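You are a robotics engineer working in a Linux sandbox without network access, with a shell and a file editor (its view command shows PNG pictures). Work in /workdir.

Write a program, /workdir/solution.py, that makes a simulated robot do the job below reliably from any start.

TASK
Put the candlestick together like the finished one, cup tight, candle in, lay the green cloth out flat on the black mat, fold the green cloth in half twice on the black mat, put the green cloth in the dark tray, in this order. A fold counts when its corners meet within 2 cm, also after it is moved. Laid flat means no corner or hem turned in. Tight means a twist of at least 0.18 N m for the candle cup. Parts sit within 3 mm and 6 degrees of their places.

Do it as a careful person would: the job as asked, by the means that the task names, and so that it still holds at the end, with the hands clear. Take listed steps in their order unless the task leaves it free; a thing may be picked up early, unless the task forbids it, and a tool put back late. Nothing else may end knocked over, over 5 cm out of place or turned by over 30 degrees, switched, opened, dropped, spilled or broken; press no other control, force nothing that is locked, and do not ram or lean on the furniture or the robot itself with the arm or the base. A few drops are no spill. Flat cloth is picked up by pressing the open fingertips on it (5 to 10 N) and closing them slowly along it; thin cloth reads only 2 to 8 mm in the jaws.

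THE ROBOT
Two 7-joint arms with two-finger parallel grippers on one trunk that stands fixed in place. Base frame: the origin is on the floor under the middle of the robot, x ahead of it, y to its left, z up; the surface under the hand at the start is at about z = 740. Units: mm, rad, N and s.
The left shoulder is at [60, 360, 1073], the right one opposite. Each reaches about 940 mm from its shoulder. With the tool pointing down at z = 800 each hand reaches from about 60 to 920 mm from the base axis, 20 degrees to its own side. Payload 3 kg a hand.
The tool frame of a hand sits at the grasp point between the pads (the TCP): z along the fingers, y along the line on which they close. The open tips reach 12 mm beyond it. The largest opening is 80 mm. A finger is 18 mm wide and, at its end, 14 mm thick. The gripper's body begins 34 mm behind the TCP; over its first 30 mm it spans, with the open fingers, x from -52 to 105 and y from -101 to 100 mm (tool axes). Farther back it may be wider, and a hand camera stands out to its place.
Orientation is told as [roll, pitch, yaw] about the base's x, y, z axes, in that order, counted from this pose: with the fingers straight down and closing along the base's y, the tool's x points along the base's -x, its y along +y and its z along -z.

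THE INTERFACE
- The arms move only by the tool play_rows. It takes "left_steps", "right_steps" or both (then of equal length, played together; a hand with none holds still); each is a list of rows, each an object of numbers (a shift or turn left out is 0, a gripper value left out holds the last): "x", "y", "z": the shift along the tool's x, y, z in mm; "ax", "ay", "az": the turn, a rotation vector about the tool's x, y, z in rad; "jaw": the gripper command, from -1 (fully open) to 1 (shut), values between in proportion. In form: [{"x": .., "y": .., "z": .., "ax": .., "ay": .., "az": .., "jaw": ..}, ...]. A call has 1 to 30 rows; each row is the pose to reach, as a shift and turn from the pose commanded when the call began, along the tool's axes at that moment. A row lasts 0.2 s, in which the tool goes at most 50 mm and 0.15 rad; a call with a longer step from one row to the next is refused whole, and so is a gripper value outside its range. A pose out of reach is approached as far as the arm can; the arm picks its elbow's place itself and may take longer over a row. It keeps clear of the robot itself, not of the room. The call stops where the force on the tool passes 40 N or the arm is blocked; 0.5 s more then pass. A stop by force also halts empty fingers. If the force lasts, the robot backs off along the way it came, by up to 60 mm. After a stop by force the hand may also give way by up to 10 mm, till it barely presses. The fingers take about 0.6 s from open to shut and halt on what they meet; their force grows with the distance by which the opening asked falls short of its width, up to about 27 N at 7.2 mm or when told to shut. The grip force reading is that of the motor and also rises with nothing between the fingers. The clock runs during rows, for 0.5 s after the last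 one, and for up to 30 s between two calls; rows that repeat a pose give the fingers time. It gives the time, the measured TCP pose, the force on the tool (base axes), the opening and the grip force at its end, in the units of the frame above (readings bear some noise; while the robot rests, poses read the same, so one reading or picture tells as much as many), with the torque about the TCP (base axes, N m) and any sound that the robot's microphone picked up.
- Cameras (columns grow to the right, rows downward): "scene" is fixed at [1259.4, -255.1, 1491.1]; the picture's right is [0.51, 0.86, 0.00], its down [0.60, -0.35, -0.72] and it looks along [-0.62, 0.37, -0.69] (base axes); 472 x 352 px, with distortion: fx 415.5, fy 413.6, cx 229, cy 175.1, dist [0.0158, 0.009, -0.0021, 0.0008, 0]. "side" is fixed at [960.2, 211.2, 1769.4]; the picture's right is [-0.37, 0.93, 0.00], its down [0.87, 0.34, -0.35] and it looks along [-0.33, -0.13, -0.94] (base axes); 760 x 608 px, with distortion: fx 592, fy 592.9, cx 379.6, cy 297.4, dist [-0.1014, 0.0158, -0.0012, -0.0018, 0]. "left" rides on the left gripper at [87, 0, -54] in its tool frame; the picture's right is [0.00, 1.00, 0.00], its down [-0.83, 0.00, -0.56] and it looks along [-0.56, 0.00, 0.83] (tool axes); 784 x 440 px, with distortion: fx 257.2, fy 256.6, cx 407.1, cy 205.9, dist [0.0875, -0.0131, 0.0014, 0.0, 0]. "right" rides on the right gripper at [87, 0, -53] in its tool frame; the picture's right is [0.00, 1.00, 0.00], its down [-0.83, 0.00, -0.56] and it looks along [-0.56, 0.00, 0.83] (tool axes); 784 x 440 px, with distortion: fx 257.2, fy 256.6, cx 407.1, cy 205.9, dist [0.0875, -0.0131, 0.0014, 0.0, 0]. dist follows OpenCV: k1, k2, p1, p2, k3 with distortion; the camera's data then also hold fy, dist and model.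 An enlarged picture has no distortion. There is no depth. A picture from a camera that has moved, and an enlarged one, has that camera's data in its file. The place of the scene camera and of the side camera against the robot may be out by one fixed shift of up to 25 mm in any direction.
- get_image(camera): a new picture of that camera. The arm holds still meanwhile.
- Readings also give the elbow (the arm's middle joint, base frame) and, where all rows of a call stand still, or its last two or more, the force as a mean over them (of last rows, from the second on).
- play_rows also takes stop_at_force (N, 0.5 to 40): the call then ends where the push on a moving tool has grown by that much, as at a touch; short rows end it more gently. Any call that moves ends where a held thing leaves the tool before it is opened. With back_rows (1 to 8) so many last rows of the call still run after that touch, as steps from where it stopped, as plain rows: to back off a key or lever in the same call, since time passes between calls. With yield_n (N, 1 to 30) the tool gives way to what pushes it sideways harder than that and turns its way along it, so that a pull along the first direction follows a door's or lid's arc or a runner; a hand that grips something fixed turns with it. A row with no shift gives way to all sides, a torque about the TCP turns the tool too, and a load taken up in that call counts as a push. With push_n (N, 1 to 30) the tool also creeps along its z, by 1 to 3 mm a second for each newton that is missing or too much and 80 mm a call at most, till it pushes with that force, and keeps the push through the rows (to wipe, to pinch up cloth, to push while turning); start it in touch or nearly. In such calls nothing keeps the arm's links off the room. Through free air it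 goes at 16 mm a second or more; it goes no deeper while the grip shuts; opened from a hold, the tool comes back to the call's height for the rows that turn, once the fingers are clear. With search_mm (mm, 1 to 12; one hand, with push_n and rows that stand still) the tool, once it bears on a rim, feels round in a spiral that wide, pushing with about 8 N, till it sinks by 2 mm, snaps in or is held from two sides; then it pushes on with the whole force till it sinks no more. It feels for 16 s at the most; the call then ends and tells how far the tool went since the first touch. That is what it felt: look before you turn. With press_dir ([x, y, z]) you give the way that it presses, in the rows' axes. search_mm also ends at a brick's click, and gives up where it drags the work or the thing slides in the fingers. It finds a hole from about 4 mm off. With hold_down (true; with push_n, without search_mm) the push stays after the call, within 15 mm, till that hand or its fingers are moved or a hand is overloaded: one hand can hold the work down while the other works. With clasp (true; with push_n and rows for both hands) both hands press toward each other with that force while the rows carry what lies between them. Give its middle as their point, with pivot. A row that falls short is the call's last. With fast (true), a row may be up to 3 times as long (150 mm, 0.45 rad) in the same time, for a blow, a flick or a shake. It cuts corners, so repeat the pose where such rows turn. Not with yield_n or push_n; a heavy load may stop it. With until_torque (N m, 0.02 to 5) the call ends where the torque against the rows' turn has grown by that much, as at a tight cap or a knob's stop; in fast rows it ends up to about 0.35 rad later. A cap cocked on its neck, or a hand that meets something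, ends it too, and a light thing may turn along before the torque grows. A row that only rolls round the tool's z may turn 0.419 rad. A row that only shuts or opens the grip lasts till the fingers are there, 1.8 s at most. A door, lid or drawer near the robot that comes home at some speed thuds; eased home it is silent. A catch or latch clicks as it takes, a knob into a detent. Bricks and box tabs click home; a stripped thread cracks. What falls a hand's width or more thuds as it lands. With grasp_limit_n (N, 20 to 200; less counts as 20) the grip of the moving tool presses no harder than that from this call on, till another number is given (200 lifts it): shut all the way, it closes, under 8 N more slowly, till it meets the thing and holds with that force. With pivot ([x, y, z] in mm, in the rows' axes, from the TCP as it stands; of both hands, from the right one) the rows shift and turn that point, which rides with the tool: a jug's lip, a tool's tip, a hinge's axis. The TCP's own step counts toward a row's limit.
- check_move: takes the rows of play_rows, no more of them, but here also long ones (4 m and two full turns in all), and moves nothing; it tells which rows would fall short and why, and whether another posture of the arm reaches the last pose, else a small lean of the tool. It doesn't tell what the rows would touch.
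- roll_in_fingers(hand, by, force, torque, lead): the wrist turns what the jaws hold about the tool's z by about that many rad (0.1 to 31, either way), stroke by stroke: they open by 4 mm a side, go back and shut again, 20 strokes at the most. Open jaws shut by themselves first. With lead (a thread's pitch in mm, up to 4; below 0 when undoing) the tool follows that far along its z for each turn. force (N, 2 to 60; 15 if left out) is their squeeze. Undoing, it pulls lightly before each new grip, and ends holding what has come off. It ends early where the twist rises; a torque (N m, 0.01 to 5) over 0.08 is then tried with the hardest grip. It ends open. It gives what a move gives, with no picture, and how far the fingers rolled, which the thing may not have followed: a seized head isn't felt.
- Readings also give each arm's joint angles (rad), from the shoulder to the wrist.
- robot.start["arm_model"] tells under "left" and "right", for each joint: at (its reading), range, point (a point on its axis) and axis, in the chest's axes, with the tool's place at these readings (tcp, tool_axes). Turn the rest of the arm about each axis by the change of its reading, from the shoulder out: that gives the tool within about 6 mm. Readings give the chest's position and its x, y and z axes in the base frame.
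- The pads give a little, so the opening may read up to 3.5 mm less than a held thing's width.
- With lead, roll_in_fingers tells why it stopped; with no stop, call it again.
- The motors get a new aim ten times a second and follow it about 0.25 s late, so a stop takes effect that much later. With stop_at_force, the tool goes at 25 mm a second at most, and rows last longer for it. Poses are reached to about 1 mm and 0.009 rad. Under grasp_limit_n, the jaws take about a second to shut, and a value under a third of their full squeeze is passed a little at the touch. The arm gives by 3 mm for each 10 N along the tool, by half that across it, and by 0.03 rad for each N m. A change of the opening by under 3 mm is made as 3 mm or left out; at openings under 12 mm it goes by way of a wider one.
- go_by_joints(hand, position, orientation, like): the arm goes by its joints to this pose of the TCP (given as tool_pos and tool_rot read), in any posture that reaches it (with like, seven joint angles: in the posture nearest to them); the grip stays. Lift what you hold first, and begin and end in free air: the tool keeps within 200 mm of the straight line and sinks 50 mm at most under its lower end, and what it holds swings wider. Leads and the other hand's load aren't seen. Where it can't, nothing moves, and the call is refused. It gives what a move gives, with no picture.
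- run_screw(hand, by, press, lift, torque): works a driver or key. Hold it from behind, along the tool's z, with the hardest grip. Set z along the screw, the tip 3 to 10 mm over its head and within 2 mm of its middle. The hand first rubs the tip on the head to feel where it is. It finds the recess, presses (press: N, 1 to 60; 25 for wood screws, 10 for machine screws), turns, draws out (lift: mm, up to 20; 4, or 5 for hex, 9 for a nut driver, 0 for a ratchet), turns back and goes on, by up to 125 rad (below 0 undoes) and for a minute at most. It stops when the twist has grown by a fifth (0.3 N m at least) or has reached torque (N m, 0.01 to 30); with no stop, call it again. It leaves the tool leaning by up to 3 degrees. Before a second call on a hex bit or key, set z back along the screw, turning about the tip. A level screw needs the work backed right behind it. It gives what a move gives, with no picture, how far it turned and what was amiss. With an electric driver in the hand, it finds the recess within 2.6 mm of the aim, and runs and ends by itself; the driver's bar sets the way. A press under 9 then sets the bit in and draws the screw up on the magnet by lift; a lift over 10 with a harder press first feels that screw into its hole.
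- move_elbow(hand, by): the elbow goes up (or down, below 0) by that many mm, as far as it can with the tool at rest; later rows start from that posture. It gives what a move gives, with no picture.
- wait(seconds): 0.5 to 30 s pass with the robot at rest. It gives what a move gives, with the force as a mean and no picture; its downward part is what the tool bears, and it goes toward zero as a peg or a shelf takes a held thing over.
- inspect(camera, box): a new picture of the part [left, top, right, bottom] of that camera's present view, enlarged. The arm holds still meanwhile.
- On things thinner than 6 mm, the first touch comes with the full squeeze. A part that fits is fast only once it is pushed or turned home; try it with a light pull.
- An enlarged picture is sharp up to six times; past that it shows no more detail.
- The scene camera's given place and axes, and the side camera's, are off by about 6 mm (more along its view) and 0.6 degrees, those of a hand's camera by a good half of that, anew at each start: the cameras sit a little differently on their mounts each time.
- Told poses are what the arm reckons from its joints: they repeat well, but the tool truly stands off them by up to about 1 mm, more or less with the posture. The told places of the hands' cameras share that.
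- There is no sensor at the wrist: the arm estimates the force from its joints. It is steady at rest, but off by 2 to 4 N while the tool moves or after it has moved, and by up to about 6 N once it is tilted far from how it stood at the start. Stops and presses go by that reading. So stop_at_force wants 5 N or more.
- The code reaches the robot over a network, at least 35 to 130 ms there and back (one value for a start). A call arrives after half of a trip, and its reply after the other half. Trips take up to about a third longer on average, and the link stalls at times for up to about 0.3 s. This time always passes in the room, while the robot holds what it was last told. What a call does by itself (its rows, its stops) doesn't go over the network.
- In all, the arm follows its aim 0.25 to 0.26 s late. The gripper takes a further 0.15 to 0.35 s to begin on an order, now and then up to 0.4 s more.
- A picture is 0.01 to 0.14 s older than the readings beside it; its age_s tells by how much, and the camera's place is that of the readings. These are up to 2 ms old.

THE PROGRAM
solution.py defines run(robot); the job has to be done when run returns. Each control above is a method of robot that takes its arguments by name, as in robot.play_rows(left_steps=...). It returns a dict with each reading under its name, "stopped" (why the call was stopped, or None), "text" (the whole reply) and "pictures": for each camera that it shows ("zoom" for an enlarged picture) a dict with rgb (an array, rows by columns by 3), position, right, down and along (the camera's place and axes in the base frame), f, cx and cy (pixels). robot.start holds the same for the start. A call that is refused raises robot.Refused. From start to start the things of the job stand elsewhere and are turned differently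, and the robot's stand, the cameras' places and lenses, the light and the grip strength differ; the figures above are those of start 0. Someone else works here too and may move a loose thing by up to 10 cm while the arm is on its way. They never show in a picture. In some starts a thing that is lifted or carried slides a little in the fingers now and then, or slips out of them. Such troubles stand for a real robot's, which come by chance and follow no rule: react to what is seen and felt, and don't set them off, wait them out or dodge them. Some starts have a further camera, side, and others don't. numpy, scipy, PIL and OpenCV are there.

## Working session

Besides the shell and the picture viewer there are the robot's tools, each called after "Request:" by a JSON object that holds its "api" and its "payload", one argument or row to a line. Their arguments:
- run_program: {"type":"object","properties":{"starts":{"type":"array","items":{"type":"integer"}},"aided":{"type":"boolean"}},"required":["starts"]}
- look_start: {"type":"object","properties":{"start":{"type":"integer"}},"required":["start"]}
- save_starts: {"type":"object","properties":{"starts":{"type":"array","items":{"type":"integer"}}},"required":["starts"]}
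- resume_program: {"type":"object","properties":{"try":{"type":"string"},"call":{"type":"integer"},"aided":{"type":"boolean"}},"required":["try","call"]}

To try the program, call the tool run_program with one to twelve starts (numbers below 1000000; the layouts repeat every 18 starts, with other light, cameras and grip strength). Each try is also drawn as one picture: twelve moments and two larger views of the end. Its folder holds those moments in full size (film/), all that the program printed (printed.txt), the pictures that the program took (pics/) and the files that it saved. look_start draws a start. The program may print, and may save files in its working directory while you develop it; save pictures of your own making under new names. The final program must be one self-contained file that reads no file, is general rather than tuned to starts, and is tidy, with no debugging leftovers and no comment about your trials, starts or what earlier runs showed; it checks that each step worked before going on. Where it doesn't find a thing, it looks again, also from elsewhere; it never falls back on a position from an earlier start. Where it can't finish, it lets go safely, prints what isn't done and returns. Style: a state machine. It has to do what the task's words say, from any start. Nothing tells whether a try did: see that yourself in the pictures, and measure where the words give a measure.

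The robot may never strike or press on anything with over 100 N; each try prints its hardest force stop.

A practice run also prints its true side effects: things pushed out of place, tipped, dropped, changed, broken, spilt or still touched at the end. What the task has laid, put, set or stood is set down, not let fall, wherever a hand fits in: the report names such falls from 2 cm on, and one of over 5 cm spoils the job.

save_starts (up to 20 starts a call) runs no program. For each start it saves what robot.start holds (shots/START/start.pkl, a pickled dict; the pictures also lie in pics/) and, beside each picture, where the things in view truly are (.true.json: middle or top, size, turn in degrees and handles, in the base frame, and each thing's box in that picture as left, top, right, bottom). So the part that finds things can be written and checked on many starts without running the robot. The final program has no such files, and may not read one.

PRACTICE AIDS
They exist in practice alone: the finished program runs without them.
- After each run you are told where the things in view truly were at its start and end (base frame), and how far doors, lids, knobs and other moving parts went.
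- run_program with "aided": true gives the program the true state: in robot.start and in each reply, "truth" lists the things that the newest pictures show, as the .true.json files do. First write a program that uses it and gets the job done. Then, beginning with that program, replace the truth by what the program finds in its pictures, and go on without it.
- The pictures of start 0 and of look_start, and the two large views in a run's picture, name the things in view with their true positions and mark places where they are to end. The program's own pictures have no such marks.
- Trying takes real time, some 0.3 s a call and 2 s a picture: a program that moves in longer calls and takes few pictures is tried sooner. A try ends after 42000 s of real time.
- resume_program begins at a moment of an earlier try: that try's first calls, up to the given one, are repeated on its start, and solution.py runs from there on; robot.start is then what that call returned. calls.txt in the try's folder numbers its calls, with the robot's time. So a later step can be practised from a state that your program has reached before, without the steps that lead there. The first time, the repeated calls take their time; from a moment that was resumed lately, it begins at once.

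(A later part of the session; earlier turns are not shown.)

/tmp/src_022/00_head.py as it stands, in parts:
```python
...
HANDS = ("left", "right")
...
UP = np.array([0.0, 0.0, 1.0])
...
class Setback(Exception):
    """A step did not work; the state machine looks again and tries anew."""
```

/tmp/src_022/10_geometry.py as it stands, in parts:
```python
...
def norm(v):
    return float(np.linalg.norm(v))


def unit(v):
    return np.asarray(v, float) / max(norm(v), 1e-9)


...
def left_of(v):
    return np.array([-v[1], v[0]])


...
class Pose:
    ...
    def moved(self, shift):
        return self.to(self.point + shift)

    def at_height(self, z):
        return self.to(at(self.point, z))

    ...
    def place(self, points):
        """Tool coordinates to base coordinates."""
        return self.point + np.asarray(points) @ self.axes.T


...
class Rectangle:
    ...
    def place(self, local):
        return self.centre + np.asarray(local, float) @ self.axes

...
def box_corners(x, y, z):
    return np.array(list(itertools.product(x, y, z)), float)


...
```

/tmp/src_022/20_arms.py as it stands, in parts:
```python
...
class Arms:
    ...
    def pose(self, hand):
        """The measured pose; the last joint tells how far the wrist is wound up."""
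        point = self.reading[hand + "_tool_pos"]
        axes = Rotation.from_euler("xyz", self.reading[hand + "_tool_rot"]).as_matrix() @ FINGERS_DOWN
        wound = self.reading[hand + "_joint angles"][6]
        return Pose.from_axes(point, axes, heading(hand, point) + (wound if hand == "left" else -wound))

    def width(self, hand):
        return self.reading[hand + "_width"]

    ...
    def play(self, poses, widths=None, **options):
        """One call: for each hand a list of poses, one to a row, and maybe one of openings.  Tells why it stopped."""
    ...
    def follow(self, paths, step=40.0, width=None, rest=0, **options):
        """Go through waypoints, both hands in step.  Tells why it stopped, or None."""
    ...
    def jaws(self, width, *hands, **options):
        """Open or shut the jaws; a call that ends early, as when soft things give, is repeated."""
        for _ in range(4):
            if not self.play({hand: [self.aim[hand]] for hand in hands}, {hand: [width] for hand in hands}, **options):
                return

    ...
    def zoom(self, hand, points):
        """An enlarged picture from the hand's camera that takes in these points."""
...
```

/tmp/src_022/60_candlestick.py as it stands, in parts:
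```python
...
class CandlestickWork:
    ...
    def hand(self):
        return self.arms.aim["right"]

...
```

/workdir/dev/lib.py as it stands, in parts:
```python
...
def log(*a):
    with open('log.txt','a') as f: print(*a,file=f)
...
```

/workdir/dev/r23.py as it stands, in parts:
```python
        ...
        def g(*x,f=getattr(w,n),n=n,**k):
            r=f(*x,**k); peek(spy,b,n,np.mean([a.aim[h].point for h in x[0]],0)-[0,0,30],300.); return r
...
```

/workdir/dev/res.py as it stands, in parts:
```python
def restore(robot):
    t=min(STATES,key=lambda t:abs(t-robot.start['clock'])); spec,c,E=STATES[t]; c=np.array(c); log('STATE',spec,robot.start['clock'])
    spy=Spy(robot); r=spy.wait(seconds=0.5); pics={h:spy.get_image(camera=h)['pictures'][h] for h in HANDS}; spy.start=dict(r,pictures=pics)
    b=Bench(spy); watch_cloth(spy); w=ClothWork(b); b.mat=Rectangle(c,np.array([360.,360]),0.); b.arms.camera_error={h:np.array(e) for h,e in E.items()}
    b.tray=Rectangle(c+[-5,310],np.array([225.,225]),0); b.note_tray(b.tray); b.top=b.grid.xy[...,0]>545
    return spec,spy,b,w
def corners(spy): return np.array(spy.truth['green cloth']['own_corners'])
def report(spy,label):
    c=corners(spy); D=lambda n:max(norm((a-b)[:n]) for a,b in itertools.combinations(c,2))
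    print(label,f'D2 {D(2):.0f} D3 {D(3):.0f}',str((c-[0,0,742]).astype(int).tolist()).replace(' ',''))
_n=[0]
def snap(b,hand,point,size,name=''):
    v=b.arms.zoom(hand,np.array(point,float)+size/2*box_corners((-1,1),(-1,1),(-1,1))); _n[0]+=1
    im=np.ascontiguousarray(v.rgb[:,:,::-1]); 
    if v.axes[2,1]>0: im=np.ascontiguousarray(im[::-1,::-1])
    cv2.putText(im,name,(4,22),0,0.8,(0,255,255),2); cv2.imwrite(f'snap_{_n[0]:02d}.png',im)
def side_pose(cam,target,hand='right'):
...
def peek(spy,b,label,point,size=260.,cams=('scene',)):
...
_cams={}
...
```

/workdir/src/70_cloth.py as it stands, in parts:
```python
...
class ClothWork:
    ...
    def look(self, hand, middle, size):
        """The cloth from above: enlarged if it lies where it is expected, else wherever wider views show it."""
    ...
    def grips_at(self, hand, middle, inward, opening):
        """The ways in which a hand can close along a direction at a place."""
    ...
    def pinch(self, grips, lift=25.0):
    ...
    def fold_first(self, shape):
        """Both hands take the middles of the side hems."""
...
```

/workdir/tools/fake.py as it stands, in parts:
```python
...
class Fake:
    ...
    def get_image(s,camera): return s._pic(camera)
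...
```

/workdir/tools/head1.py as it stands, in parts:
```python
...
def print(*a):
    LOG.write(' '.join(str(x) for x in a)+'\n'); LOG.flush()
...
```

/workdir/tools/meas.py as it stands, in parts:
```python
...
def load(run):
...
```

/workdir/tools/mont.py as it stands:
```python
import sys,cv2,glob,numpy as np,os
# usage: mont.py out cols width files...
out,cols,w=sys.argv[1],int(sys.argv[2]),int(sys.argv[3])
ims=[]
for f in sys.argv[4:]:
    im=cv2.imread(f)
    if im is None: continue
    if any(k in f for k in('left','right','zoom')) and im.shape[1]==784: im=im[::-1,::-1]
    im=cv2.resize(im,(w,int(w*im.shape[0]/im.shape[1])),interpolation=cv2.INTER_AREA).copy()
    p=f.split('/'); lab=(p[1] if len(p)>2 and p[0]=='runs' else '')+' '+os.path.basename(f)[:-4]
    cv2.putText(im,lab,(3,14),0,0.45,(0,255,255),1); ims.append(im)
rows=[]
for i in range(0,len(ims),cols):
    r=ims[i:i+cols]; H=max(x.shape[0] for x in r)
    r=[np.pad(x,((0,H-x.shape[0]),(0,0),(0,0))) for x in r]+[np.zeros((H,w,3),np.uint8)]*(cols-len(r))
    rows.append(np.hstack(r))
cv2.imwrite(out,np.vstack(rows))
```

```bash
cd /workdir; cat dev/full.py dev/lib.py; cat > tools/f1.py <<'E'
import sys,glob,json,numpy as np
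np.set_printoptions(suppress=True,precision=0,linewidth=220)
for run in sys.argv[1:]:
  for d in sorted(glob.glob(f'/workdir/runs/{run}_start*'),key=lambda d:int(d.split('start')[-1])):
    last=None; cur=None; V=''
    for l in open(d+'/log.txt'):
        if l.startswith('V '): V=l[2:].strip()
        if l.startswith('MEAS'):
            m=json.loads(l[5:])
            if cur is not None and m['folds']==1 and m['corners']:
                c=np.array(m['corners']); 
                for h,(n,f,s) in cur.items(): print(s,'final',(c[f]-c[n]),f"{np.linalg.norm(c[f]-c[n]):.0f}")
                cur=None
            last=m
        if l.startswith('PEEK'):
            m=json.loads(l[5:])
            if m['label']=='rst close_on' and m['corners'] and last['corners']:
                c0=np.array(last['corners']); c1=np.array(m['corners']); o=np.argsort(c0[:,1]); cur={}
                for h,ix in (('right',o[:2]),('left',o[2:])):
                    n,f=sorted(ix,key=lambda i:c0[i,0]); u=(c0[f]-c0[n])[:2]; L=np.linalg.norm(u); u/=L; p=np.array(m['hands'][h][:2])
                    mid=(c0[f]+c0[n])[:2]/2
                    cur[h]=(n,f,f"{d.split('start')[-1]} #{m['n']:2d} {h[0]} L{L:.0f} off{(p-mid)@u:5.1f} in{abs((p-mid)@[-u[1],u[0]]):3.0f} w{m['hands'][h][3]:4.1f} draw near{(c1[n]-c0[n])[:2]@u:4.0f} far{-(c1[f]-c0[f])[:2]@u:4.0f} z0 {c0[n,2]-742:2.0f} {c0[f,2]-742:2.0f}")
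E
python tools/f1.py 022
```

```text
def cloth_report(job,spy,label):
    s=job.shape; t=spy.truth.get('green cloth',{}); P,g=s.meeting_points(); sides=np.linalg.norm(P-np.roll(P,-1,0),axis=1)
    log('MEAS',json.dumps(dict(label=label,n=spy.n,shot=_shots[0],t=spy.clock,folds=job.folds,sides=sides.round(1).tolist(),gaps=g.round(1).tolist(),area=round(s.area),pts=P.round(1).tolist(),misfit=round(s.misfit(job.SIZES[job.folds]),1),corners=t.get('own_corners'),open=t.get('lies_open'))))
import json
def watched(robot):
    spy=Spy(robot); job=Job(spy); watch_stick(spy,job.stick); watch_cloth(spy); last=['']
    def hook(name):
        f=getattr(job,name)
        def g():
            log('STATE',name,'t',spy.clock,'rt',round(_time.time()-_T0))
            try: r=f()
            except Exception as e:
                log('SETBACK',name,e,'' if isinstance(e,Setback) else _tb.format_exc()); last[0]='setback'; raise
            if name=='survey': b=job.bench; log('mat',b.mat,{h:np.r_[e[:3],e[3:]*1000] for h,e in b.arms.camera_error.items()}); log('table',b.table_z,b.tray)
            if name in('judge_open_cloth','judge_strip','judge_packet'): cloth_report(job,spy,last[0])
            elif name!='put_cloth_down': last[0]=name if name!='spread' else 'trail' if not job.cloth.areas else 'toward' if job.cloth.turn_over else 'away'
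            job.cloth.label=last[0]
            return r
        setattr(job,name,g)
    for s in State:
        if s is not State.END: hook(s.name.lower())
    return spy,job
def run(robot):
    spy,job=watched(robot); attempt=job.attempt; wins=[0]
    def again(state):
        new=attempt(state); rt=_time.time()-_T0
        if new is State.END and job.steps_done==4:
            log('JOB DONE',spy.clock); print('DONE',spy.clock)
            if rt<BUDGET-1800: job.near_misses=0; return State.UNFOLD
        if new in(State.SPREAD,State.UNFOLD) and rt>BUDGET: return State.END
        return new
    job.attempt=again
    try: job.run()
    except Exception: log(_tb.format_exc()); print(_tb.format_exc()[-300:])
BUDGET=8000
import time as _time, sys as _sys, traceback as _tb
STARTS=[[546.9, 179.5, 1081.0], [503.3, 237.9, 984.0], [531.1, 264.3, 994.3], [599.8, 357.1, 1027.2], [628.7, 208.8, 1005.8], [649.5, 241.4, 1083.2], [544.0, 266.3, 1034.1], [646.2, 227.4, 1089.8], [591.4, 168.0, 984.3], [476.9, 203.0, 1015.7], [470.5, 206.8, 1028.1], [578.8, 224.2, 1091.5], [488.5, 215.4, 990.8], [652.1, 199.1, 1008.7], [555.9, 170.2, 1036.3], [479.8, 198.8, 1085.2], [625.7, 274.0, 1054.8], [611.1, 245.1, 990.0]]
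def which(robot): return int(np.argmin(np.linalg.norm(np.array(STARTS)-robot.start['left_tool_pos'],axis=1)))
np.set_printoptions(suppress=True,precision=1,linewidth=200)
_T0=_time.time()
def log(*a):
    with open('log.txt','a') as f: print(*a,file=f)
class Spy:
    def __init__(s,robot):
        s.r=robot; s.start=robot.start; s.Refused=robot.Refused; s.n=0; s.truth={}; s.clock=0; s.note(robot.start)
    def note(s,r):
        if r.get('truth'): s.truth={t['name']:t for t in r['truth']}
    def __getattr__(s,name):
        f=getattr(s.r,name)
        def g(**k):
            s.n+=1; r=f(**k); s.note(r); s.clock=r.get('clock',s.clock)
            opts={a:b for a,b in k.items() if not a.endswith('_steps')}
            line=f'  #{s.n} {name} {opts} t={s.clock} rt={_time.time()-_T0:.0f}'
            for h in HANDS:
                if h+'_steps' in k and h+'_tool_pos' in r: line+=f" |{h[0]} n{len(k[h+'_steps'])} {r[h+'_tool_pos']} {r[h+'_tool_rot']} F{r[h+'_ft_force']} T{r[h+'_torque']} w{r[h+'_width']} g{r[h+'_gripper_force']}"
            extra=[l for l in r['text'].split('\n') if l and not l.startswith(('clock','left_','right_','chest','left joints','right joints'))]
            if name not in('get_image','inspect') and extra: line+=' >> '+' / '.join(extra)[:400]
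            log(line); return r
        return g
def resumed(robot):
    spy=Spy(robot)
    if not all(h in robot.start.get('pictures',{}) for h in HANDS):
        pics={h:spy.get_image(camera=h)['pictures'][h] for h in HANDS}
        spy.start=dict(robot.start,pictures=pics)
    return spy
24 # 1 r L290 off  2.1 in 13 w 2.5 draw near  17 far  19 z0  4 16 final [ 6.  2. -3.] 7
24 # 1 l L293 off  1.0 in 16 w 2.5 draw near  19 far  22 z0  1  9 final [ 7.  3. -1.] 8
25 # 1 r L280 off  5.6 in 13 w 2.4 draw near  15 far  21 z0  1 21 final [ 3.  3. -1.] 4
25 # 1 l L293 off  0.2 in 18 w 2.4 draw near  18 far  21 z0  1  6 final [4. 3. 1.] 5
26 # 1 r L290 off  0.2 in 15 w 2.6 draw near  20 far  34 z0  1  4 final [ 12. -11.   1.] 16
26 # 1 l L294 off  1.7 in 15 w 2.3 draw near  21 far  21 z0  1 11 final [  5. -10.   0.] 11
26 #10 r L287 off  2.7 in 15 w 2.3 draw near  18 far  18 z0  1 13 final [ 2.  1. -1.] 2
26 #10 l L290 off -0.2 in 18 w 2.6 draw near  33 far  33 z0  1  3 final [-5.  6. -2.] 8
27 # 1 r L288 off  1.1 in 12 w 2.2 draw near  19 far  18 z0  8 13 final [ 6.  2. -5.] 8
27 # 1 l L290 off  0.2 in 14 w 2.2 draw near  19 far  15 z0  1  3 final [5. 6. 0.] 8
27 #14 r L281 off  1.0 in 15 w 2.4 draw near  28 far  21 z0  1  1 final [-11.  17.   7.] 21
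27 #14 l L291 off  0.8 in 13 w 2.2 draw near  17 far  34 z0  1  7 final [16. 25. -2.] 30
28 # 1 r L283 off  1.0 in 14 w 2.4 draw near  31 far   9 z0  8 15 final [-25.  16. -13.] 32
28 # 1 l L289 off  0.1 in 18 w 2.7 draw near  14 far  24 z0  1 13 final [ 7. 19. -1.] 20
28 # 5 r L284 off -4.5 in  7 w 2.1 draw near  19 far  18 z0 27  7 final [  1. -26. -15.] 30
28 # 5 l L282 off  2.0 in 13 w 2.4 draw near  27 far  12 z0  7  8 final [ -9. -24.   4.] 26
29 # 1 r L293 off -0.7 in 14 w 2.6 draw near  18 far  20 z0  7  3 final [ 5. -2. -3.] 6
29 # 1 l L294 off -0.7 in 13 w 2.6 draw near  17 far  20 z0  1  4 final [6. 7. 0.] 9
29 #14 r L288 off  2.4 in 14 w 2.6 draw near  16 far  23 z0  1 15 final [ 7. -8.  0.] 11
29 #14 l L292 off  0.6 in 13 w 2.4 draw near  21 far  16 z0  5 10 final [ 7. -1. -4.] 8
30 # 1 r L292 off -3.6 in 11 w 2.4 draw near  16 far  21 z0 14  1 final [  5.  -7. -15.] 17
30 # 1 l L291 off -1.1 in 15 w 2.4 draw near  20 far  19 z0 10  9 final [  1.   3. -11.] 11
30 #14 r L288 off -2.0 in 15 w 2.4 draw near  29 far   7 z0  1  1 final [-22.  12.   6.] 26
30 #14 l L293 off  0.2 in 13 w 2.4 draw near  16 far  22 z0  1  7 final [ 9. 22.  0.] 24
31 # 1 r L293 off  2.1 in 13 w 2.2 draw near  19 far  20 z0  1 11 final [ 5.  0. -1.] 5
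31 # 1 l L295 off -1.0 in 14 w 2.6 draw near  18 far  19 z0  1  6 final [5. 6. 0.] 8
31 #14 r L268 off -8.0 in 13 w 2.6 draw near   3 far  12 z0  1  2 final [ 1. -9. -1.] 9
31 #14 l L289 off  4.1 in 10 w 2.6 draw near  21 far  20 z0  1 22 final [ 2. -6.  0.] 6
32 # 1 r L293 off  3.6 in  9 w 2.4 draw near  21 far  18 z0  1 11 final [  6. -13.  -1.] 14
32 # 1 l L265 off  9.4 in 17 w 2.4 draw near  29 far  12 z0  1  1 final [-21. -11.   9.] 25
32 #10 r L289 off  3.6 in 11 w 2.4 draw near  20 far  18 z0  1 14 final [6. 3. 0.] 7
32 #10 l L279 off  0.9 in  3 w 2.4 draw near  20 far  21 z0 18 13 final [  5.  16. -21.] 27
33 # 1 r L287 off  0.5 in 12 w 2.6 draw near  43 far  20 z0  1 18 final [-10.   9.  -4.] 14
33 # 1 l L291 off -0.8 in 13 w 2.3 draw near  24 far  20 z0  1  2 final [ 0. 13. -2.] 13
33 #10 r L295 off  1.1 in 13 w 2.3 draw near  20 far  20 z0  1  9 final [3. 0. 0.] 3
33 #10 l L291 off -1.6 in 16 w 2.3 draw near  16 far  21 z0  1  1 final [5. 6. 1.] 8
34 # 1 r L283 off  1.3 in  7 w 2.8 draw near  19 far  18 z0  7 13 final [ 0.  3. -3.] 4
34 # 1 l L293 off  0.1 in 18 w 2.4 draw near  20 far  21 z0  6  7 final [ 8.  8. -6.] 13
34 #10 r L293 off  0.9 in 14 w 2.4 draw near  19 far  33 z0  2  4 final [ 12. -12.  -2.] 17
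34 #10 l L289 off -2.3 in 14 w 2.4 draw near  16 far  28 z0  9  2 final [  4. -11.  -4.] 12
35 # 1 r L294 off -0.6 in 12 w 2.5 draw near  20 far  32 z0  1  1 final [ 12. -10.   0.] 16
35 # 1 l L295 off  0.4 in 15 w 2.5 draw near  20 far  19 z0  1  4 final [ 3. -7. -1.] 8
35 #10 r L289 off  0.1 in 15 w 2.4 draw near  16 far  16 z0  1  1 final [ 5.  6. -2.] 8
35 #10 l L290 off  3.0 in 10 w 2.4 draw near  22 far  15 z0  1  7 final [ 7. 12. -6.] 15
35 #23 r L294 off  1.3 in 14 w 2.5 draw near  19 far  34 z0  1  2 final [ 15. -20.  -4.] 25
35 #23 l L296 off  2.3 in 16 w 2.5 draw near  33 far  19 z0  1 10 final [ -3. -13.   0.] 13
```

```bash
cd /workdir; for k in 24 25 26 27 28 29 30 31 32 33 34 35; do echo -n "$k: "; grep -m1 -A3 "STATE fold_first" runs/022_start$k/log.txt | cut -c1-60 | head -2 | tr '\n' ' '; echo; done; grep -A22 -m1 "STATE fold_first" runs/022_start26/log.txt | cut -c1-420; cat dev/states.py | cut -c1-300; cat tools/states.py
```

```text
24: STATE fold_first t 300.6 rt 1281   #149 check_move {} t=300.6 rt=1282 >> every row is in reac 
25: STATE fold_first t 681.0 rt 2932   #322 check_move {} t=681.0 rt=2933 >> every row is in reac 
26: STATE fold_first t 379.8 rt 1462   #191 check_move {} t=379.8 rt=1463 >> every row is in reac 
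27: STATE fold_first t 352.5 rt 1474   #169 check_move {} t=352.5 rt=1475 >> every row is in reac 
28: STATE fold_first t 268.1 rt 959   #128 check_move {} t=268.1 rt=960 >> every row is in reach 
29: STATE fold_first t 353.3 rt 1463   #173 check_move {} t=353.3 rt=1464 >> every row is in reac 
30: STATE fold_first t 268.8 rt 959   #132 check_move {} t=268.8 rt=960 >> every row is in reach 
31: STATE fold_first t 260.8 rt 974   #128 check_move {} t=260.8 rt=975 >> every row is in reach 
32: STATE fold_first t 293.1 rt 994   #149 check_move {} t=293.1 rt=996 >> every row is in reach 
33: STATE fold_first t 350.4 rt 1396   #163 check_move {} t=350.4 rt=1397 >> every row is in reac 
34: STATE fold_first t 219.4 rt 829   #103 check_move {} t=219.4 rt=830 >> every row is in reach 
35: STATE fold_first t 212.7 rt 719   #109 check_move {} t=212.7 rt=720 >> every row is in reach 
STATE fold_first t 379.8 rt 1462
  #191 check_move {} t=379.8 rt=1463 >> every row is in reach
> pinch
  #192 play_rows {} t=383.5 rt=1468 |r n10 [761.8, -53.7, 1059.6] [-0.004, 0.001, 1.581] F[2.7, -0.3, 0.9] T[0.09, 0.25, 0.15] w49.9 g0.0
  #193 play_rows {} t=385.6 rt=1472 |l n7 [760.9, 208.9, 1059.6] [-0.002, 0.004, -1.562] F[1.3, 1.1, -1.1] T[-0.03, 0.08, 0.01] w49.6 g0.1
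  #194 play_rows {} t=388.6 rt=1477 |l n8 [760.4, 208.3, 767.7] [0.003, 0.002, -1.564] F[1.1, 0.0, 0.9] T[-0.04, -0.04, 0.02] w49.6 g0.0 |r n8 [761.4, -54.1, 767.6] [0.0, 0.002, 1.573] F[0.9, 0.1, -0.7] T[-0.06, 0.05, -0.02] w49.9 g0.0
> close_on
  #195 play_rows {} t=389.4 rt=1479 |l n1 [760.2, 208.3, 759.3] [0.002, 0.002, -1.564] F[1.5, 0.3, 0.0] T[-0.18, 0.09, 0.13] w49.6 g0.0 |r n1 [762.0, -54.6, 759.6] [0.0, 0.002, 1.573] F[1.0, -0.5, 0.5] T[-0.05, 0.07, 0.17] w49.9 g0.2
  #196 play_rows {'push_n': 7.0, 'grasp_limit_n': 200.0} t=393.4 rt=1499 |l n7 [761.2, 207.5, 756.0] [0.005, -0.004, -1.564] F[0.7, -0.3, 6.3] T[0.02, 0.1, 0.12] w2.3 g31.1 |r n7 [762.9, -54.2, 756.3] [-0.002, 0.002, 1.573] F[0.0, 0.0, 7.1] T[0.11, 0.11, -0.03] w2.6 g27.2
  #197 play_rows {} t=394.1 rt=1503 |l n1 [761.2, 207.5, 756.0] [0.005, -0.004, -1.564] F[0.7, -0.2, 6.2] T[0.0, 0.1, 0.12] w2.3 g30.5 |r n1 [762.9, -54.2, 756.3] [-0.002, 0.002, 1.573] F[0.0, -0.1, 7.0] T[0.13, 0.11, -0.04] w2.6 g27.3
  #198 play_rows {} t=395.1 rt=1508 |l n2 [760.6, 207.9, 777.6] [0.003, -0.002, -1.564] F[1.9, -0.7, 0.4] T[0.06, 0.08, 0.13] w2.3 g31.2 |r n2 [761.4, -54.7, 777.1] [0.002, 0.002, 1.573] F[1.5, -0.3, 0.7] T[0.04, 0.09, 0.08] w2.6 g27.3
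closed {'left': (2.3, 31.2), 'right': (2.6, 27.3)}
  #199 inspect {'camera': 'scene', 'box': [92, 124, 334, 304]} t=395.1 rt=1509
PEEK {"n": 1, "label": "rst close_on", "shot": 9, "hands": {"left": [760.6, 207.9, 777.6, 2.3], "right": [761.4, -54.7, 777.1, 2.6]}, "corners": [[872.0, -80.0, 746.0], [636.0, -69.0, 743.0], [633.0, 226.0, 743.0], [885.0, 212.0, 752.0]]}
pinched {'left': (2.3, array([760.6, 208.1]), array([-1., -0.]), -1.6), 'right': (2.6, array([761.9, -54.4]), array([-1., -0.]), 1.6)}
  #200 play_rows {} t=396.9 rt=1519 |l n6 [761.0, 208.2, 926.8] [-0.005, 0.002, -1.566] F[1.5, 0.4, -1.3] T[0.14, 0.12, 0.17] w2.3 g30.9 |r n6 [761.3, -55.1, 927.0] [0.002, 0.002, 1.573] F[1.6, -1.1, -0.3] T[0.16, 0.12, 0.15] w2.6 g27.3
  #201 inspect {'camera': 'scene', 'box': [70, 104, 337, 303]} t=396.9 rt=1520
PEEK {"n": 2, "label": "rst carry", "shot": 9, "hands": {"left": [761.0, 208.2, 926.8, 2.3], "right": [761.3, -55.1, 927.0, 2.6]}, "corners": [[758.0, -82.0, 800.0], [757.0, -70.0, 786.0], [750.0, 225.0, 781.0], [764.0, 212.0, 784.0]]}
  #202 play_rows {} t=400.1 rt=1534 |l n9 [500.4, 217.0, 927.4] [-0.003, -0.002, -1.574] F[2.0, -0.5, -0.1] T[-0.16, 0.1, 0.08] w2.3 g31.0 |r n9 [500.2, -47.8, 927.0] [0.0, -0.003, 1.577] F[1.3, -0.5, 0.5] T[0.04, 0.14, -0.02] w2.6 g27.0
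  #203 inspect {'camera': 'scene', 'box': [137, 48, 357, 212]} t=400.1 rt=1536
PEEK {"n": 3, "label": "rst carry", "shot": 9, "hands": {"left": [500.4, 217.0, 927.4, 2.3], "right": [500.2, -47.8, 927.0, 2.6]}, "corners": [[516.0, -74.0, 801.0], [507.0, -62.0, 786.0], [513.0, 233.0, 782.0], [528.0, 220.0, 790.0]]}
  #204 play_rows {} t=404.6 rt=1567 |l n19 [739.0, 215.9, 771.8] [0.0, 0.002, -1.574] F[1.2, -0.6, -1.5] T[0.1, 0.13, 0.05] w2.3 g31.4 |r n19 [739.1, -46.6, 772.4] [-0.002, -0.002, 1.579] F[0.7, -1.6, 0.8] T[0.16, 0.09, -0.06] w2.6 g27.6
  #205 inspect {'camera': 'scene', 'box': [101, 121, 338, 298]} t=404.6 rt=1569
STATES={212.7: ('016_start0:100', [759.9, 89.7], {'left': [-4.4, 3.4, 3.7, -0.0023, 0.0055, 0.0044], 'right': [3.9, 1.2, 0.2, -0.0028, 0.0036, -0.0028]}), 254.7: ('016_start8:123', [759.8, 90.3], {'left': [-0.8, -4.1, 1.4, -0.0, 0.0047, 0.0033], 'right': [-1.0, -1.7, 3.0, -0.0006, 0.001, -0.0062]}),
# writes dev/states.py: clock -> (mat, camera errors) for resumed runs
import sys,re,glob
exec(open('/workdir/tools/off.py').read())
out={}
for spec in sys.argv[1:]:
    run,call=spec.split(':'); L=open(f'/workdir/runs/{run}/log.txt').read().split('\n')
    t=float(re.search(r' t=([\d.]+)',[l for l in L if l.startswith(f'  #{call} ')][0])[1])
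    m=[l for l in L if l.startswith('mat')][0]; c=[float(x) for x in re.search(r'centre=array\(\[(.*?)\]',m)[1].split(',')]
    out[t]=(spec,c,{h:[round(float(x),5) for x in e] for h,e in cam_errors(run).items()})
open('/workdir/dev/states.py','w').write('STATES='+repr(out)+'\n'); print({t:v[0] for t,v in out.items()})
```

```bash
cd /workdir; cp dev/states.py /tmp/states_016.py; python tools/states.py 022_start35:108; cat tools/build.py; cat > dev/r24.py <<'E'
def profile(b,hand,name):
    p=b.arms.pose(hand); v=b.arms.zoom(hand,p.place(box_corners((10,20),(-55,55),(-20,25)))); _n[0]+=1
    im=np.ascontiguousarray(v.rgb[:,:,::-1]); cv2.putText(im,hand[0]+' '+name,(4,22),0,0.8,(0,255,255),2); cv2.imwrite(f'snap_{_n[0]:02d}.png',im)
def run(robot):
    spec,spy,b,w=restore(robot); a=b.arms
    s=w.look('right',b.mat.centre,430.); report(spy,'flat')
    try: print('shared',open('/workdir/dev/states.py').read()[:10])
    except Exception as e: print(e)
    def close_on(grips,lift):
        a.follow({h:[g.pose.moved(UP*5.)] for h,g in grips.items()},step=10.)
        sh=np.array([1,1,1,1,.75,.5,0.])
        a.play({h:[a.aim[h]]*len(sh) for h in grips},{h:sh*g.opening for h,g in grips.items()},push_n=7.,grasp_limit_n=200.)
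        a.jaws(0.,*grips)
        for h in grips: profile(b,h,'shut')
        peek(spy,b,'shut',[760,90,760],330.)
        a.follow({h:[a.aim[h].moved(UP*lift)] for h in grips},step=13.)
        for h in grips: profile(b,h,'lifted')
        peek(spy,b,'lifted',[760,90,760],330.)
        a.follow({h:[a.aim[h].moved(UP*45)] for h in grips},step=25.)
        for h in grips: profile(b,h,'high')
        peek(spy,b,'high',[760,90,760],330.)
        raise Setback('enough')
    w.close_on=close_on
    try: w.fold_first(s)
    except Setback as e: print(e)
E
python tools/build.py lib dbg states res r24
```

```text
{212.7: '022_start35:108'}
import sys,glob
parts=sorted(glob.glob('/workdir/src/*.py'))+[f'/workdir/dev/{a}.py' for a in sys.argv[1:]]
s=''.join(open(p).read().rstrip('\n')+'\n\n\n' for p in parts).rstrip('\n')+'\n'
compile(s,'solution.py','exec')
open('/workdir/solution.py','w').write(s); print(len(s.split('\n')),'lines')

import symtable,builtins
_src=open('/workdir/solution.py').read(); _t=symtable.symtable(_src,'s','exec')
_top={s.get_name() for s in _t.get_symbols() if s.is_assigned() or s.is_imported() or s.is_namespace()}|set(dir(builtins))
def _walk(t):
    for s in t.get_symbols():
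        if s.is_referenced() and s.is_global() and s.get_name() not in _top: print('UNDEFINED',s.get_name(),'in',t.get_name())
    for c in t.get_children(): _walk(c)
_walk(_t)
if 'run' not in _top: print('NO run')
2595 lines
```

Request:
{"api": "resume_program", "payload": {
  "try": "022_start35",
  "call": 108,
  "aided": true
}}

```text
start 35: the program ran to its end; ended at 239 s after 24 calls; force stops 0; side effects: polish cloth is still touched; picture: runs/024_start35/film.png
truly, at the start (base frame, mm): candlestick foot middle [754.0, -175.0, 810.0], turned -92.0 degrees; brass ball middle [647.0, -148.0, 753.0], turned -115.0 degrees; brass stem middle [740.0, -257.0, 765.0], turned -55.0 degrees; brass collar middle [915.0, -144.0, 748.0], turned -90.0 degrees; drip pan middle [646.0, -238.0, 748.0], turned -66.0 degrees; red candle middle [804.0, -271.0, 790.0], turned -94.0 degrees; candle cup middle [722.0, -311.0, 758.0], turned -148.0 degrees; green cloth middle [759.0, 109.0, 764.0], its own corners [[753.0, 122.0, 743.0], [726.0, 15.0, 744.0], [723.0, 123.0, 762.0], [767.0, 234.0, 743.0]], 20% lying open; black mat top [760.0, 90.0, 742.0], turned -90.0 degrees; dark tray top [755.0, 400.0, 745.0], turned -90.0 degrees; mallet rest middle [700.0, -382.0, 768.0], turned -90.0 degrees; dark tray middle [755.0, 400.0, 752.0], turned -90.0 degrees; mallet rest middle [700.0, -438.0, 768.0], turned -90.0 degrees
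truly, at the end (base frame, mm): candlestick foot middle [613.0, -346.0, 810.0], turned -93.0 degrees; brass ball middle [647.0, -148.0, 753.0], turned -115.0 degrees; brass stem middle [740.0, -257.0, 765.0], turned -55.0 degrees; brass collar middle [915.0, -144.0, 748.0], turned -90.0 degrees; drip pan middle [646.0, -238.0, 748.0], turned -66.0 degrees; red candle middle [804.0, -271.0, 790.0], turned -94.0 degrees; candle cup middle [722.0, -311.0, 758.0], turned -148.0 degrees; green cloth middle [735.0, 69.0, 767.0], its own corners [[830.0, -80.0, 743.0], [640.0, -74.0, 743.0], [639.0, 220.0, 743.0], [830.0, 212.0, 746.0]], 63% lying open; black mat top [760.0, 90.0, 742.0], turned -90.0 degrees; dark tray top [755.0, 400.0, 745.0], turned -90.0 degrees; dark tray middle [755.0, 400.0, 752.0], turned -90.0 degrees; finished candlestick middle [1055.0, -40.0, 863.0], turned -90.0 degrees; mallet rest middle [700.0, -382.0, 768.0], turned -90.0 degrees; gong post middle [850.0, -382.0, 857.0], turned -90.0 degrees; red crest middle [772.0, -410.0, 771.0], turned -90.0 degrees; drilled parts block middle [775.0, -410.0, 751.0], turned -90.0 degrees
flat D2 417 D3 417 [[886,-72,1],[592,-73,1],[589,220,1],[884,217,4]]
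shared STATES={21
shut w2.5,4.3 D2 391 D3 391 [[853,-84,1],[614,-75,1],[609,221,1],[867,214,3]]
lifted w2.5,2.5 D2 389 D3 389 [[854,-83,1],[612,-75,1],[610,220,1],[865,210,4]]
high w2.5,2.5 D2 356 D3 356 [[830,-80,1],[640,-74,1],[639,220,1],[830,212,4]]
enough
```

```bash
cd /workdir; ls runs/024_start35; python tools/mont.py view/a.png 3 520 runs/024_start35/snap_0[1-9].png
```

```text
calls.txt
film
film.png
log.txt
pics
printed.txt
snap_01.png
snap_02.png
snap_03.png
snap_04.png
snap_05.png
snap_06.png
snap_07.png
snap_08.png
snap_09.png
solution.py
top_01.png
```

View /workdir/view/a.png

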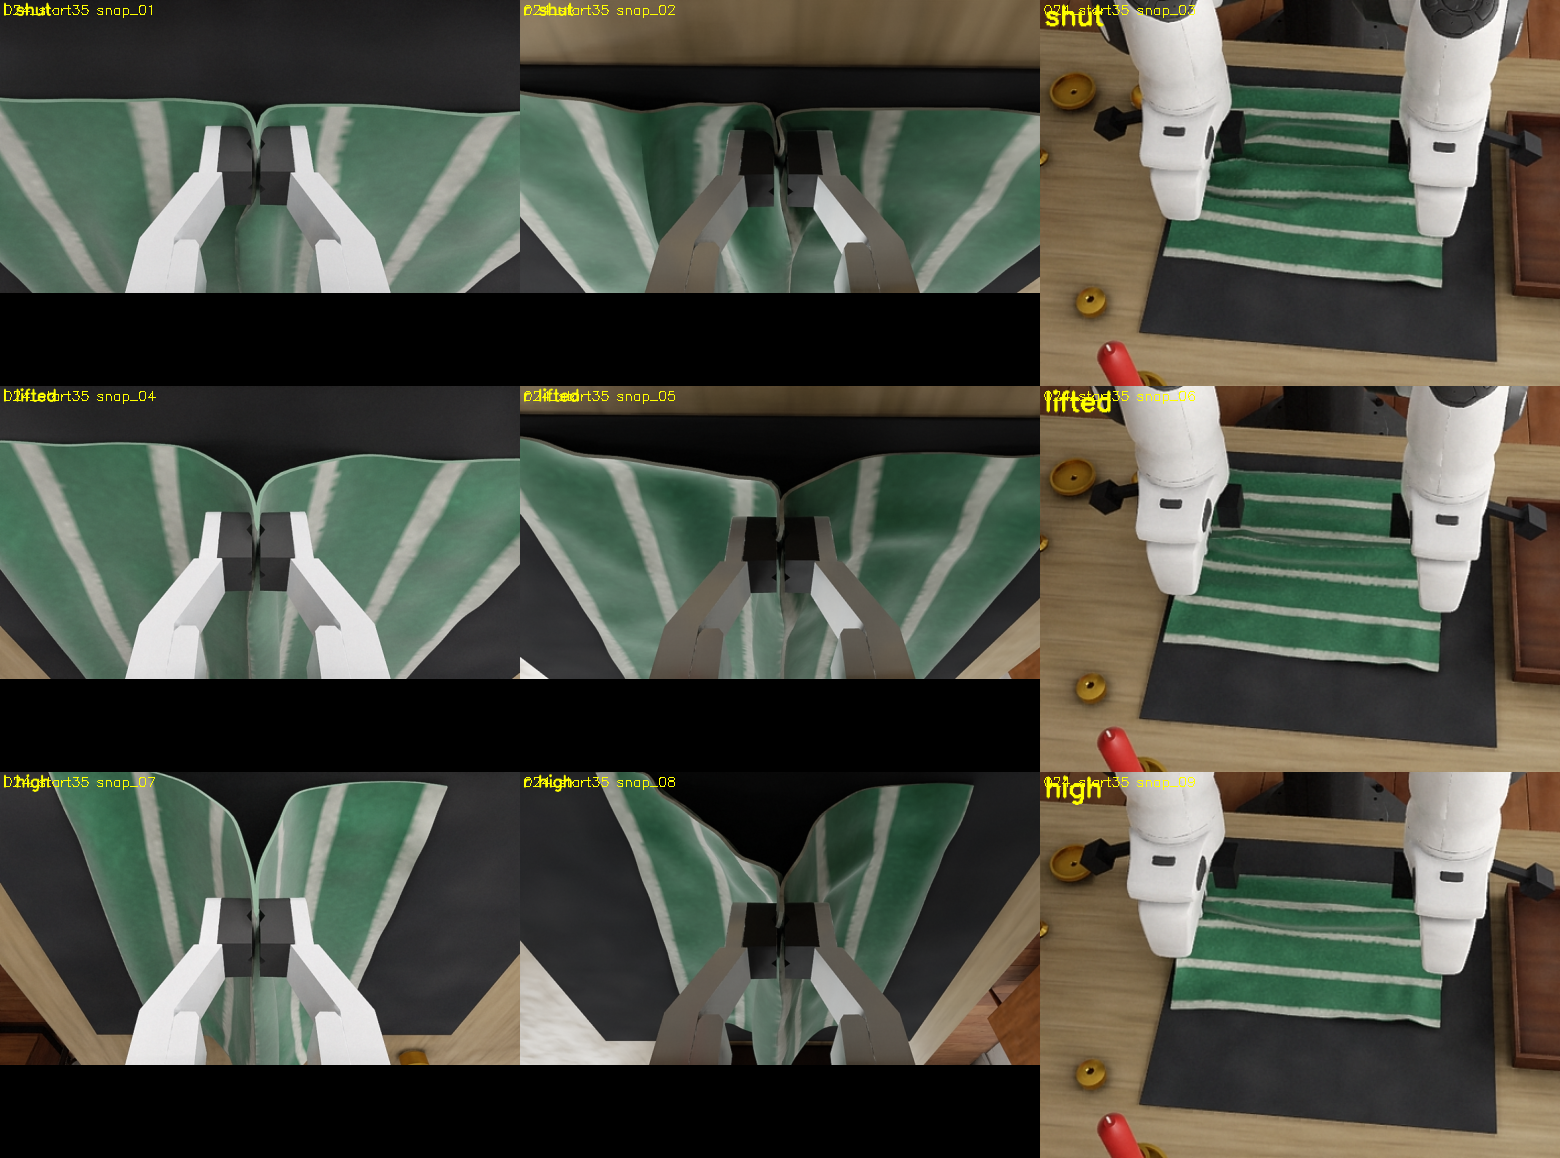

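```bash
cd /workdir; cat >> dev/res.py <<'E'
def next_variant():
    import json
    q=json.load(open('/workdir/dev/queue.json')); v=q.pop(0); json.dump(q,open('/workdir/dev/queue.json','w')); print('V',v); return v
E
cat > dev/r25.py <<'E'
def run(robot):
    v=next_variant(); opening,inset,off=v[:3]; press=v[3] if len(v)>3 else 7.
    spec,spy,b,w=restore(robot); a=b.arms; c=corners(spy); c0=c.copy(); o=np.argsort(c[:,1]); grips={}; ix={}
    for h,i,side in(('right',o[:2],-1),('left',o[2:],1)):
        n,f=sorted(i,key=lambda i:c[i,0]); u=unit((c[f]-c[n])[:2]); ix[h]=(n,f,u)
        m=(c[n]+c[f])[:2]/2+off*u-side*inset*left_of(u)
        grips[h]=sorted(w.grips_at(h,m,u,opening),key=lambda g:abs(g.pose.yaw+side*math.pi/2))[0]
    grips={h:grips[h] for h in HANDS}; w.PRESS=press
    try: w.pinch(grips)
    except Setback as e: print(e); return
    _cams['scene']=spy.get_image(camera='scene')['pictures']['scene']; c=corners(spy)
    print(*[f"{h[0]} w{a.width(h):.1f} draw {(c[n]-c0[n])[:2]@u:.0f},{-(c[f]-c0[f])[:2]@u:.0f}" for h,(n,f,u) in ix.items()])
    a.follow({h:[a.aim[h].at_height(927)] for h in HANDS},step=25.); peek(spy,b,'hang',[760,90,860],330.); c=corners(spy)
    print(*[f"{h[0]} dy {(c[f]-c[n])[1]:.0f} dz {(c[f]-c[n])[2]:.0f}" for h,(n,f,u) in ix.items()],'rt',round(_time.time()-_T0))
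E
echo '[[50,6,0],[44,14,0],[50,24,0],[44,6,0]]' > dev/queue.json; python tools/build.py lib dbg states res r25
```

```text
2587 lines
```

Request:
{"api": "resume_program", "payload": {
  "try": "022_start35",
  "call": 108,
  "aided": true
}}

```text
start 35: the program ran to its end; ended at 233 s after 13 calls; force stops 0; side effects: polish cloth is still touched; picture: runs/025_start35/film.png
truly, at the start (base frame, mm): candlestick foot middle [754.0, -175.0, 810.0], turned -92.0 degrees; brass ball middle [647.0, -148.0, 753.0], turned -115.0 degrees; brass stem middle [740.0, -257.0, 765.0], turned -55.0 degrees; brass collar middle [915.0, -144.0, 748.0], turned -90.0 degrees; drip pan middle [646.0, -238.0, 748.0], turned -66.0 degrees; red candle middle [804.0, -271.0, 790.0], turned -94.0 degrees; candle cup middle [722.0, -311.0, 758.0], turned -148.0 degrees; green cloth middle [759.0, 109.0, 764.0], its own corners [[753.0, 122.0, 743.0], [726.0, 15.0, 744.0], [723.0, 123.0, 762.0], [767.0, 234.0, 743.0]], 20% lying open; black mat top [760.0, 90.0, 742.0], turned -90.0 degrees; dark tray top [755.0, 400.0, 745.0], turned -90.0 degrees; mallet rest middle [700.0, -382.0, 768.0], turned -90.0 degrees; dark tray middle [755.0, 400.0, 752.0], turned -90.0 degrees; mallet rest middle [700.0, -438.0, 768.0], turned -90.0 degrees
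truly, at the end (base frame, mm): candlestick foot middle [613.0, -346.0, 810.0], turned -93.0 degrees; brass ball middle [647.0, -148.0, 753.0], turned -115.0 degrees; brass stem middle [740.0, -257.0, 765.0], turned -55.0 degrees; brass collar middle [915.0, -144.0, 748.0], turned -90.0 degrees; drip pan middle [646.0, -238.0, 748.0], turned -66.0 degrees; red candle middle [804.0, -271.0, 790.0], turned -94.0 degrees; candle cup middle [722.0, -311.0, 758.0], turned -148.0 degrees; green cloth middle [736.0, 67.0, 852.0], its own corners [[734.0, -87.0, 800.0], [739.0, -77.0, 787.0], [741.0, 218.0, 780.0], [746.0, 209.0, 780.0]], 11% lying open; black mat top [760.0, 90.0, 742.0], turned -90.0 degrees; dark tray top [755.0, 400.0, 745.0], turned -90.0 degrees; dark tray middle [755.0, 400.0, 752.0], turned -90.0 degrees; finished candlestick middle [1055.0, -40.0, 863.0], turned -90.0 degrees; gong post middle [850.0, -382.0, 857.0], turned -90.0 degrees; mallet rest middle [700.0, -382.0, 768.0], turned -90.0 degrees; red crest middle [772.0, -410.0, 771.0], turned -90.0 degrees; drilled parts block middle [775.0, -410.0, 751.0], turned -90.0 degrees
V [50, 6, 0]
r w2.6 draw 20,31 l w2.2 draw 18,18
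hang w2.2,2.6 D2 305 D3 306 [[734,-87,58],[739,-77,44],[737,218,37],[743,209,38]]
r dy -10 dz 14 l dy -9 dz 1 rt 80
```

Request:
{"api": "resume_program", "payload": {
  "try": "022_start35",
  "call": 108,
  "aided": true
}}

```text
start 35: the program ran to its end; ended at 236 s after 13 calls; force stops 0; side effects: polish cloth is still touched; picture: runs/026_start35/film.png
truly, at the start (base frame, mm): candlestick foot middle [754.0, -175.0, 810.0], turned -92.0 degrees; brass ball middle [647.0, -148.0, 753.0], turned -115.0 degrees; brass stem middle [740.0, -257.0, 765.0], turned -55.0 degrees; brass collar middle [915.0, -144.0, 748.0], turned -90.0 degrees; drip pan middle [646.0, -238.0, 748.0], turned -66.0 degrees; red candle middle [804.0, -271.0, 790.0], turned -94.0 degrees; candle cup middle [722.0, -311.0, 758.0], turned -148.0 degrees; green cloth middle [759.0, 109.0, 764.0], its own corners [[753.0, 122.0, 743.0], [726.0, 15.0, 744.0], [723.0, 123.0, 762.0], [767.0, 234.0, 743.0]], 20% lying open; black mat top [760.0, 90.0, 742.0], turned -90.0 degrees; dark tray top [755.0, 400.0, 745.0], turned -90.0 degrees; mallet rest middle [700.0, -382.0, 768.0], turned -90.0 degrees; dark tray middle [755.0, 400.0, 752.0], turned -90.0 degrees; mallet rest middle [700.0, -438.0, 768.0], turned -90.0 degrees
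truly, at the end (base frame, mm): candlestick foot middle [613.0, -346.0, 810.0], turned -93.0 degrees; brass ball middle [647.0, -148.0, 753.0], turned -115.0 degrees; brass stem middle [740.0, -257.0, 765.0], turned -55.0 degrees; brass collar middle [915.0, -144.0, 748.0], turned -90.0 degrees; drip pan middle [646.0, -238.0, 748.0], turned -66.0 degrees; red candle middle [804.0, -271.0, 790.0], turned -94.0 degrees; candle cup middle [722.0, -311.0, 758.0], turned -148.0 degrees; green cloth middle [738.0, 68.0, 852.0], its own corners [[742.0, -85.0, 799.0], [748.0, -75.0, 787.0], [732.0, 219.0, 779.0], [739.0, 210.0, 780.0]], 10% lying open; black mat top [760.0, 90.0, 742.0], turned -90.0 degrees; dark tray top [755.0, 400.0, 745.0], turned -90.0 degrees; dark tray middle [755.0, 400.0, 752.0], turned -90.0 degrees; finished candlestick middle [1055.0, -40.0, 863.0], turned -90.0 degrees; gong post middle [850.0, -382.0, 857.0], turned -90.0 degrees; mallet rest middle [700.0, -382.0, 768.0], turned -90.0 degrees; red crest middle [772.0, -410.0, 771.0], turned -90.0 degrees; drilled parts block middle [775.0, -410.0, 751.0], turned -90.0 degrees
V [44, 14, 0]
r w3.0 draw 20,31 l w2.9 draw 19,19
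hang w2.9,3.0 D2 305 D3 306 [[742,-86,57],[748,-75,45],[727,219,37],[738,211,39]]
r dy -11 dz 12 l dy -8 dz 2 rt 100
```

Request:
{"api": "resume_program", "payload": {
  "try": "022_start35",
  "call": 108,
  "aided": true
}}

```text
start 35: the program ran to its end; ended at 237 s after 13 calls; force stops 0; side effects: polish cloth is still touched; picture: runs/027_start35/film.png
truly, at the start (base frame, mm): candlestick foot middle [754.0, -175.0, 810.0], turned -92.0 degrees; brass ball middle [647.0, -148.0, 753.0], turned -115.0 degrees; brass stem middle [740.0, -257.0, 765.0], turned -55.0 degrees; brass collar middle [915.0, -144.0, 748.0], turned -90.0 degrees; drip pan middle [646.0, -238.0, 748.0], turned -66.0 degrees; red candle middle [804.0, -271.0, 790.0], turned -94.0 degrees; candle cup middle [722.0, -311.0, 758.0], turned -148.0 degrees; green cloth middle [759.0, 109.0, 764.0], its own corners [[753.0, 122.0, 743.0], [726.0, 15.0, 744.0], [723.0, 123.0, 762.0], [767.0, 234.0, 743.0]], 20% lying open; black mat top [760.0, 90.0, 742.0], turned -90.0 degrees; dark tray top [755.0, 400.0, 745.0], turned -90.0 degrees; mallet rest middle [700.0, -382.0, 768.0], turned -90.0 degrees; dark tray middle [755.0, 400.0, 752.0], turned -90.0 degrees; mallet rest middle [700.0, -438.0, 768.0], turned -90.0 degrees
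truly, at the end (base frame, mm): candlestick foot middle [613.0, -346.0, 810.0], turned -93.0 degrees; brass ball middle [647.0, -148.0, 753.0], turned -115.0 degrees; brass stem middle [740.0, -257.0, 765.0], turned -55.0 degrees; brass collar middle [915.0, -144.0, 748.0], turned -90.0 degrees; drip pan middle [646.0, -238.0, 748.0], turned -66.0 degrees; red candle middle [804.0, -271.0, 790.0], turned -94.0 degrees; candle cup middle [722.0, -311.0, 758.0], turned -148.0 degrees; green cloth middle [736.0, 71.0, 850.0], its own corners [[744.0, -75.0, 781.0], [742.0, -74.0, 787.0], [731.0, 219.0, 780.0], [741.0, 217.0, 783.0]], 10% lying open; black mat top [760.0, 90.0, 742.0], turned -90.0 degrees; dark tray top [755.0, 400.0, 745.0], turned -90.0 degrees; dark tray middle [755.0, 400.0, 752.0], turned -90.0 degrees; finished candlestick middle [1055.0, -40.0, 863.0], turned -90.0 degrees; gong post middle [850.0, -382.0, 857.0], turned -90.0 degrees; mallet rest middle [700.0, -382.0, 768.0], turned -90.0 degrees; red crest middle [772.0, -410.0, 771.0], turned -90.0 degrees; drilled parts block middle [775.0, -410.0, 751.0], turned -90.0 degrees
V [50, 24, 0]
r w2.2 draw 23,18 l w2.4 draw 19,21
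hang w2.4,2.2 D2 294 D3 294 [[744,-75,39],[743,-74,44],[732,219,38],[740,217,41]]
r dy -1 dz -5 l dy -2 dz 3 rt 108
```

Request:
{"api": "resume_program", "payload": {
  "try": "022_start35",
  "call": 108,
  "aided": true
}}

```text
start 35: the program ran to its end; ended at 236 s after 13 calls; force stops 0; side effects: polish cloth is still touched; picture: runs/028_start35/film.png
truly, at the start (base frame, mm): candlestick foot middle [754.0, -175.0, 810.0], turned -92.0 degrees; brass ball middle [647.0, -148.0, 753.0], turned -115.0 degrees; brass stem middle [740.0, -257.0, 765.0], turned -55.0 degrees; brass collar middle [915.0, -144.0, 748.0], turned -90.0 degrees; drip pan middle [646.0, -238.0, 748.0], turned -66.0 degrees; red candle middle [804.0, -271.0, 790.0], turned -94.0 degrees; candle cup middle [722.0, -311.0, 758.0], turned -148.0 degrees; green cloth middle [759.0, 109.0, 764.0], its own corners [[753.0, 122.0, 743.0], [726.0, 15.0, 744.0], [723.0, 123.0, 762.0], [767.0, 234.0, 743.0]], 20% lying open; black mat top [760.0, 90.0, 742.0], turned -90.0 degrees; dark tray top [755.0, 400.0, 745.0], turned -90.0 degrees; mallet rest middle [700.0, -382.0, 768.0], turned -90.0 degrees; dark tray middle [755.0, 400.0, 752.0], turned -90.0 degrees; mallet rest middle [700.0, -438.0, 768.0], turned -90.0 degrees
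truly, at the end (base frame, mm): candlestick foot middle [613.0, -346.0, 810.0], turned -93.0 degrees; brass ball middle [647.0, -148.0, 753.0], turned -115.0 degrees; brass stem middle [740.0, -257.0, 765.0], turned -55.0 degrees; brass collar middle [915.0, -144.0, 748.0], turned -90.0 degrees; drip pan middle [646.0, -238.0, 748.0], turned -66.0 degrees; red candle middle [804.0, -271.0, 790.0], turned -94.0 degrees; candle cup middle [722.0, -311.0, 758.0], turned -148.0 degrees; green cloth middle [737.0, 72.0, 849.0], its own corners [[743.0, -76.0, 780.0], [742.0, -73.0, 785.0], [732.0, 221.0, 780.0], [748.0, 220.0, 782.0]], 10% lying open; black mat top [760.0, 90.0, 742.0], turned -90.0 degrees; dark tray top [755.0, 400.0, 745.0], turned -90.0 degrees; dark tray middle [755.0, 400.0, 752.0], turned -90.0 degrees; finished candlestick middle [1055.0, -40.0, 863.0], turned -90.0 degrees; gong post middle [850.0, -382.0, 857.0], turned -90.0 degrees; mallet rest middle [700.0, -382.0, 768.0], turned -90.0 degrees; red crest middle [772.0, -410.0, 771.0], turned -90.0 degrees; drilled parts block middle [775.0, -410.0, 751.0], turned -90.0 degrees
V [44, 6, 0]
r w2.5 draw 20,18 l w3.0 draw 17,18
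hang w2.9,2.4 D2 297 D3 297 [[745,-76,38],[743,-73,42],[731,221,37],[748,219,39]]
r dy -3 dz -4 l dy -2 dz 2 rt 155
```

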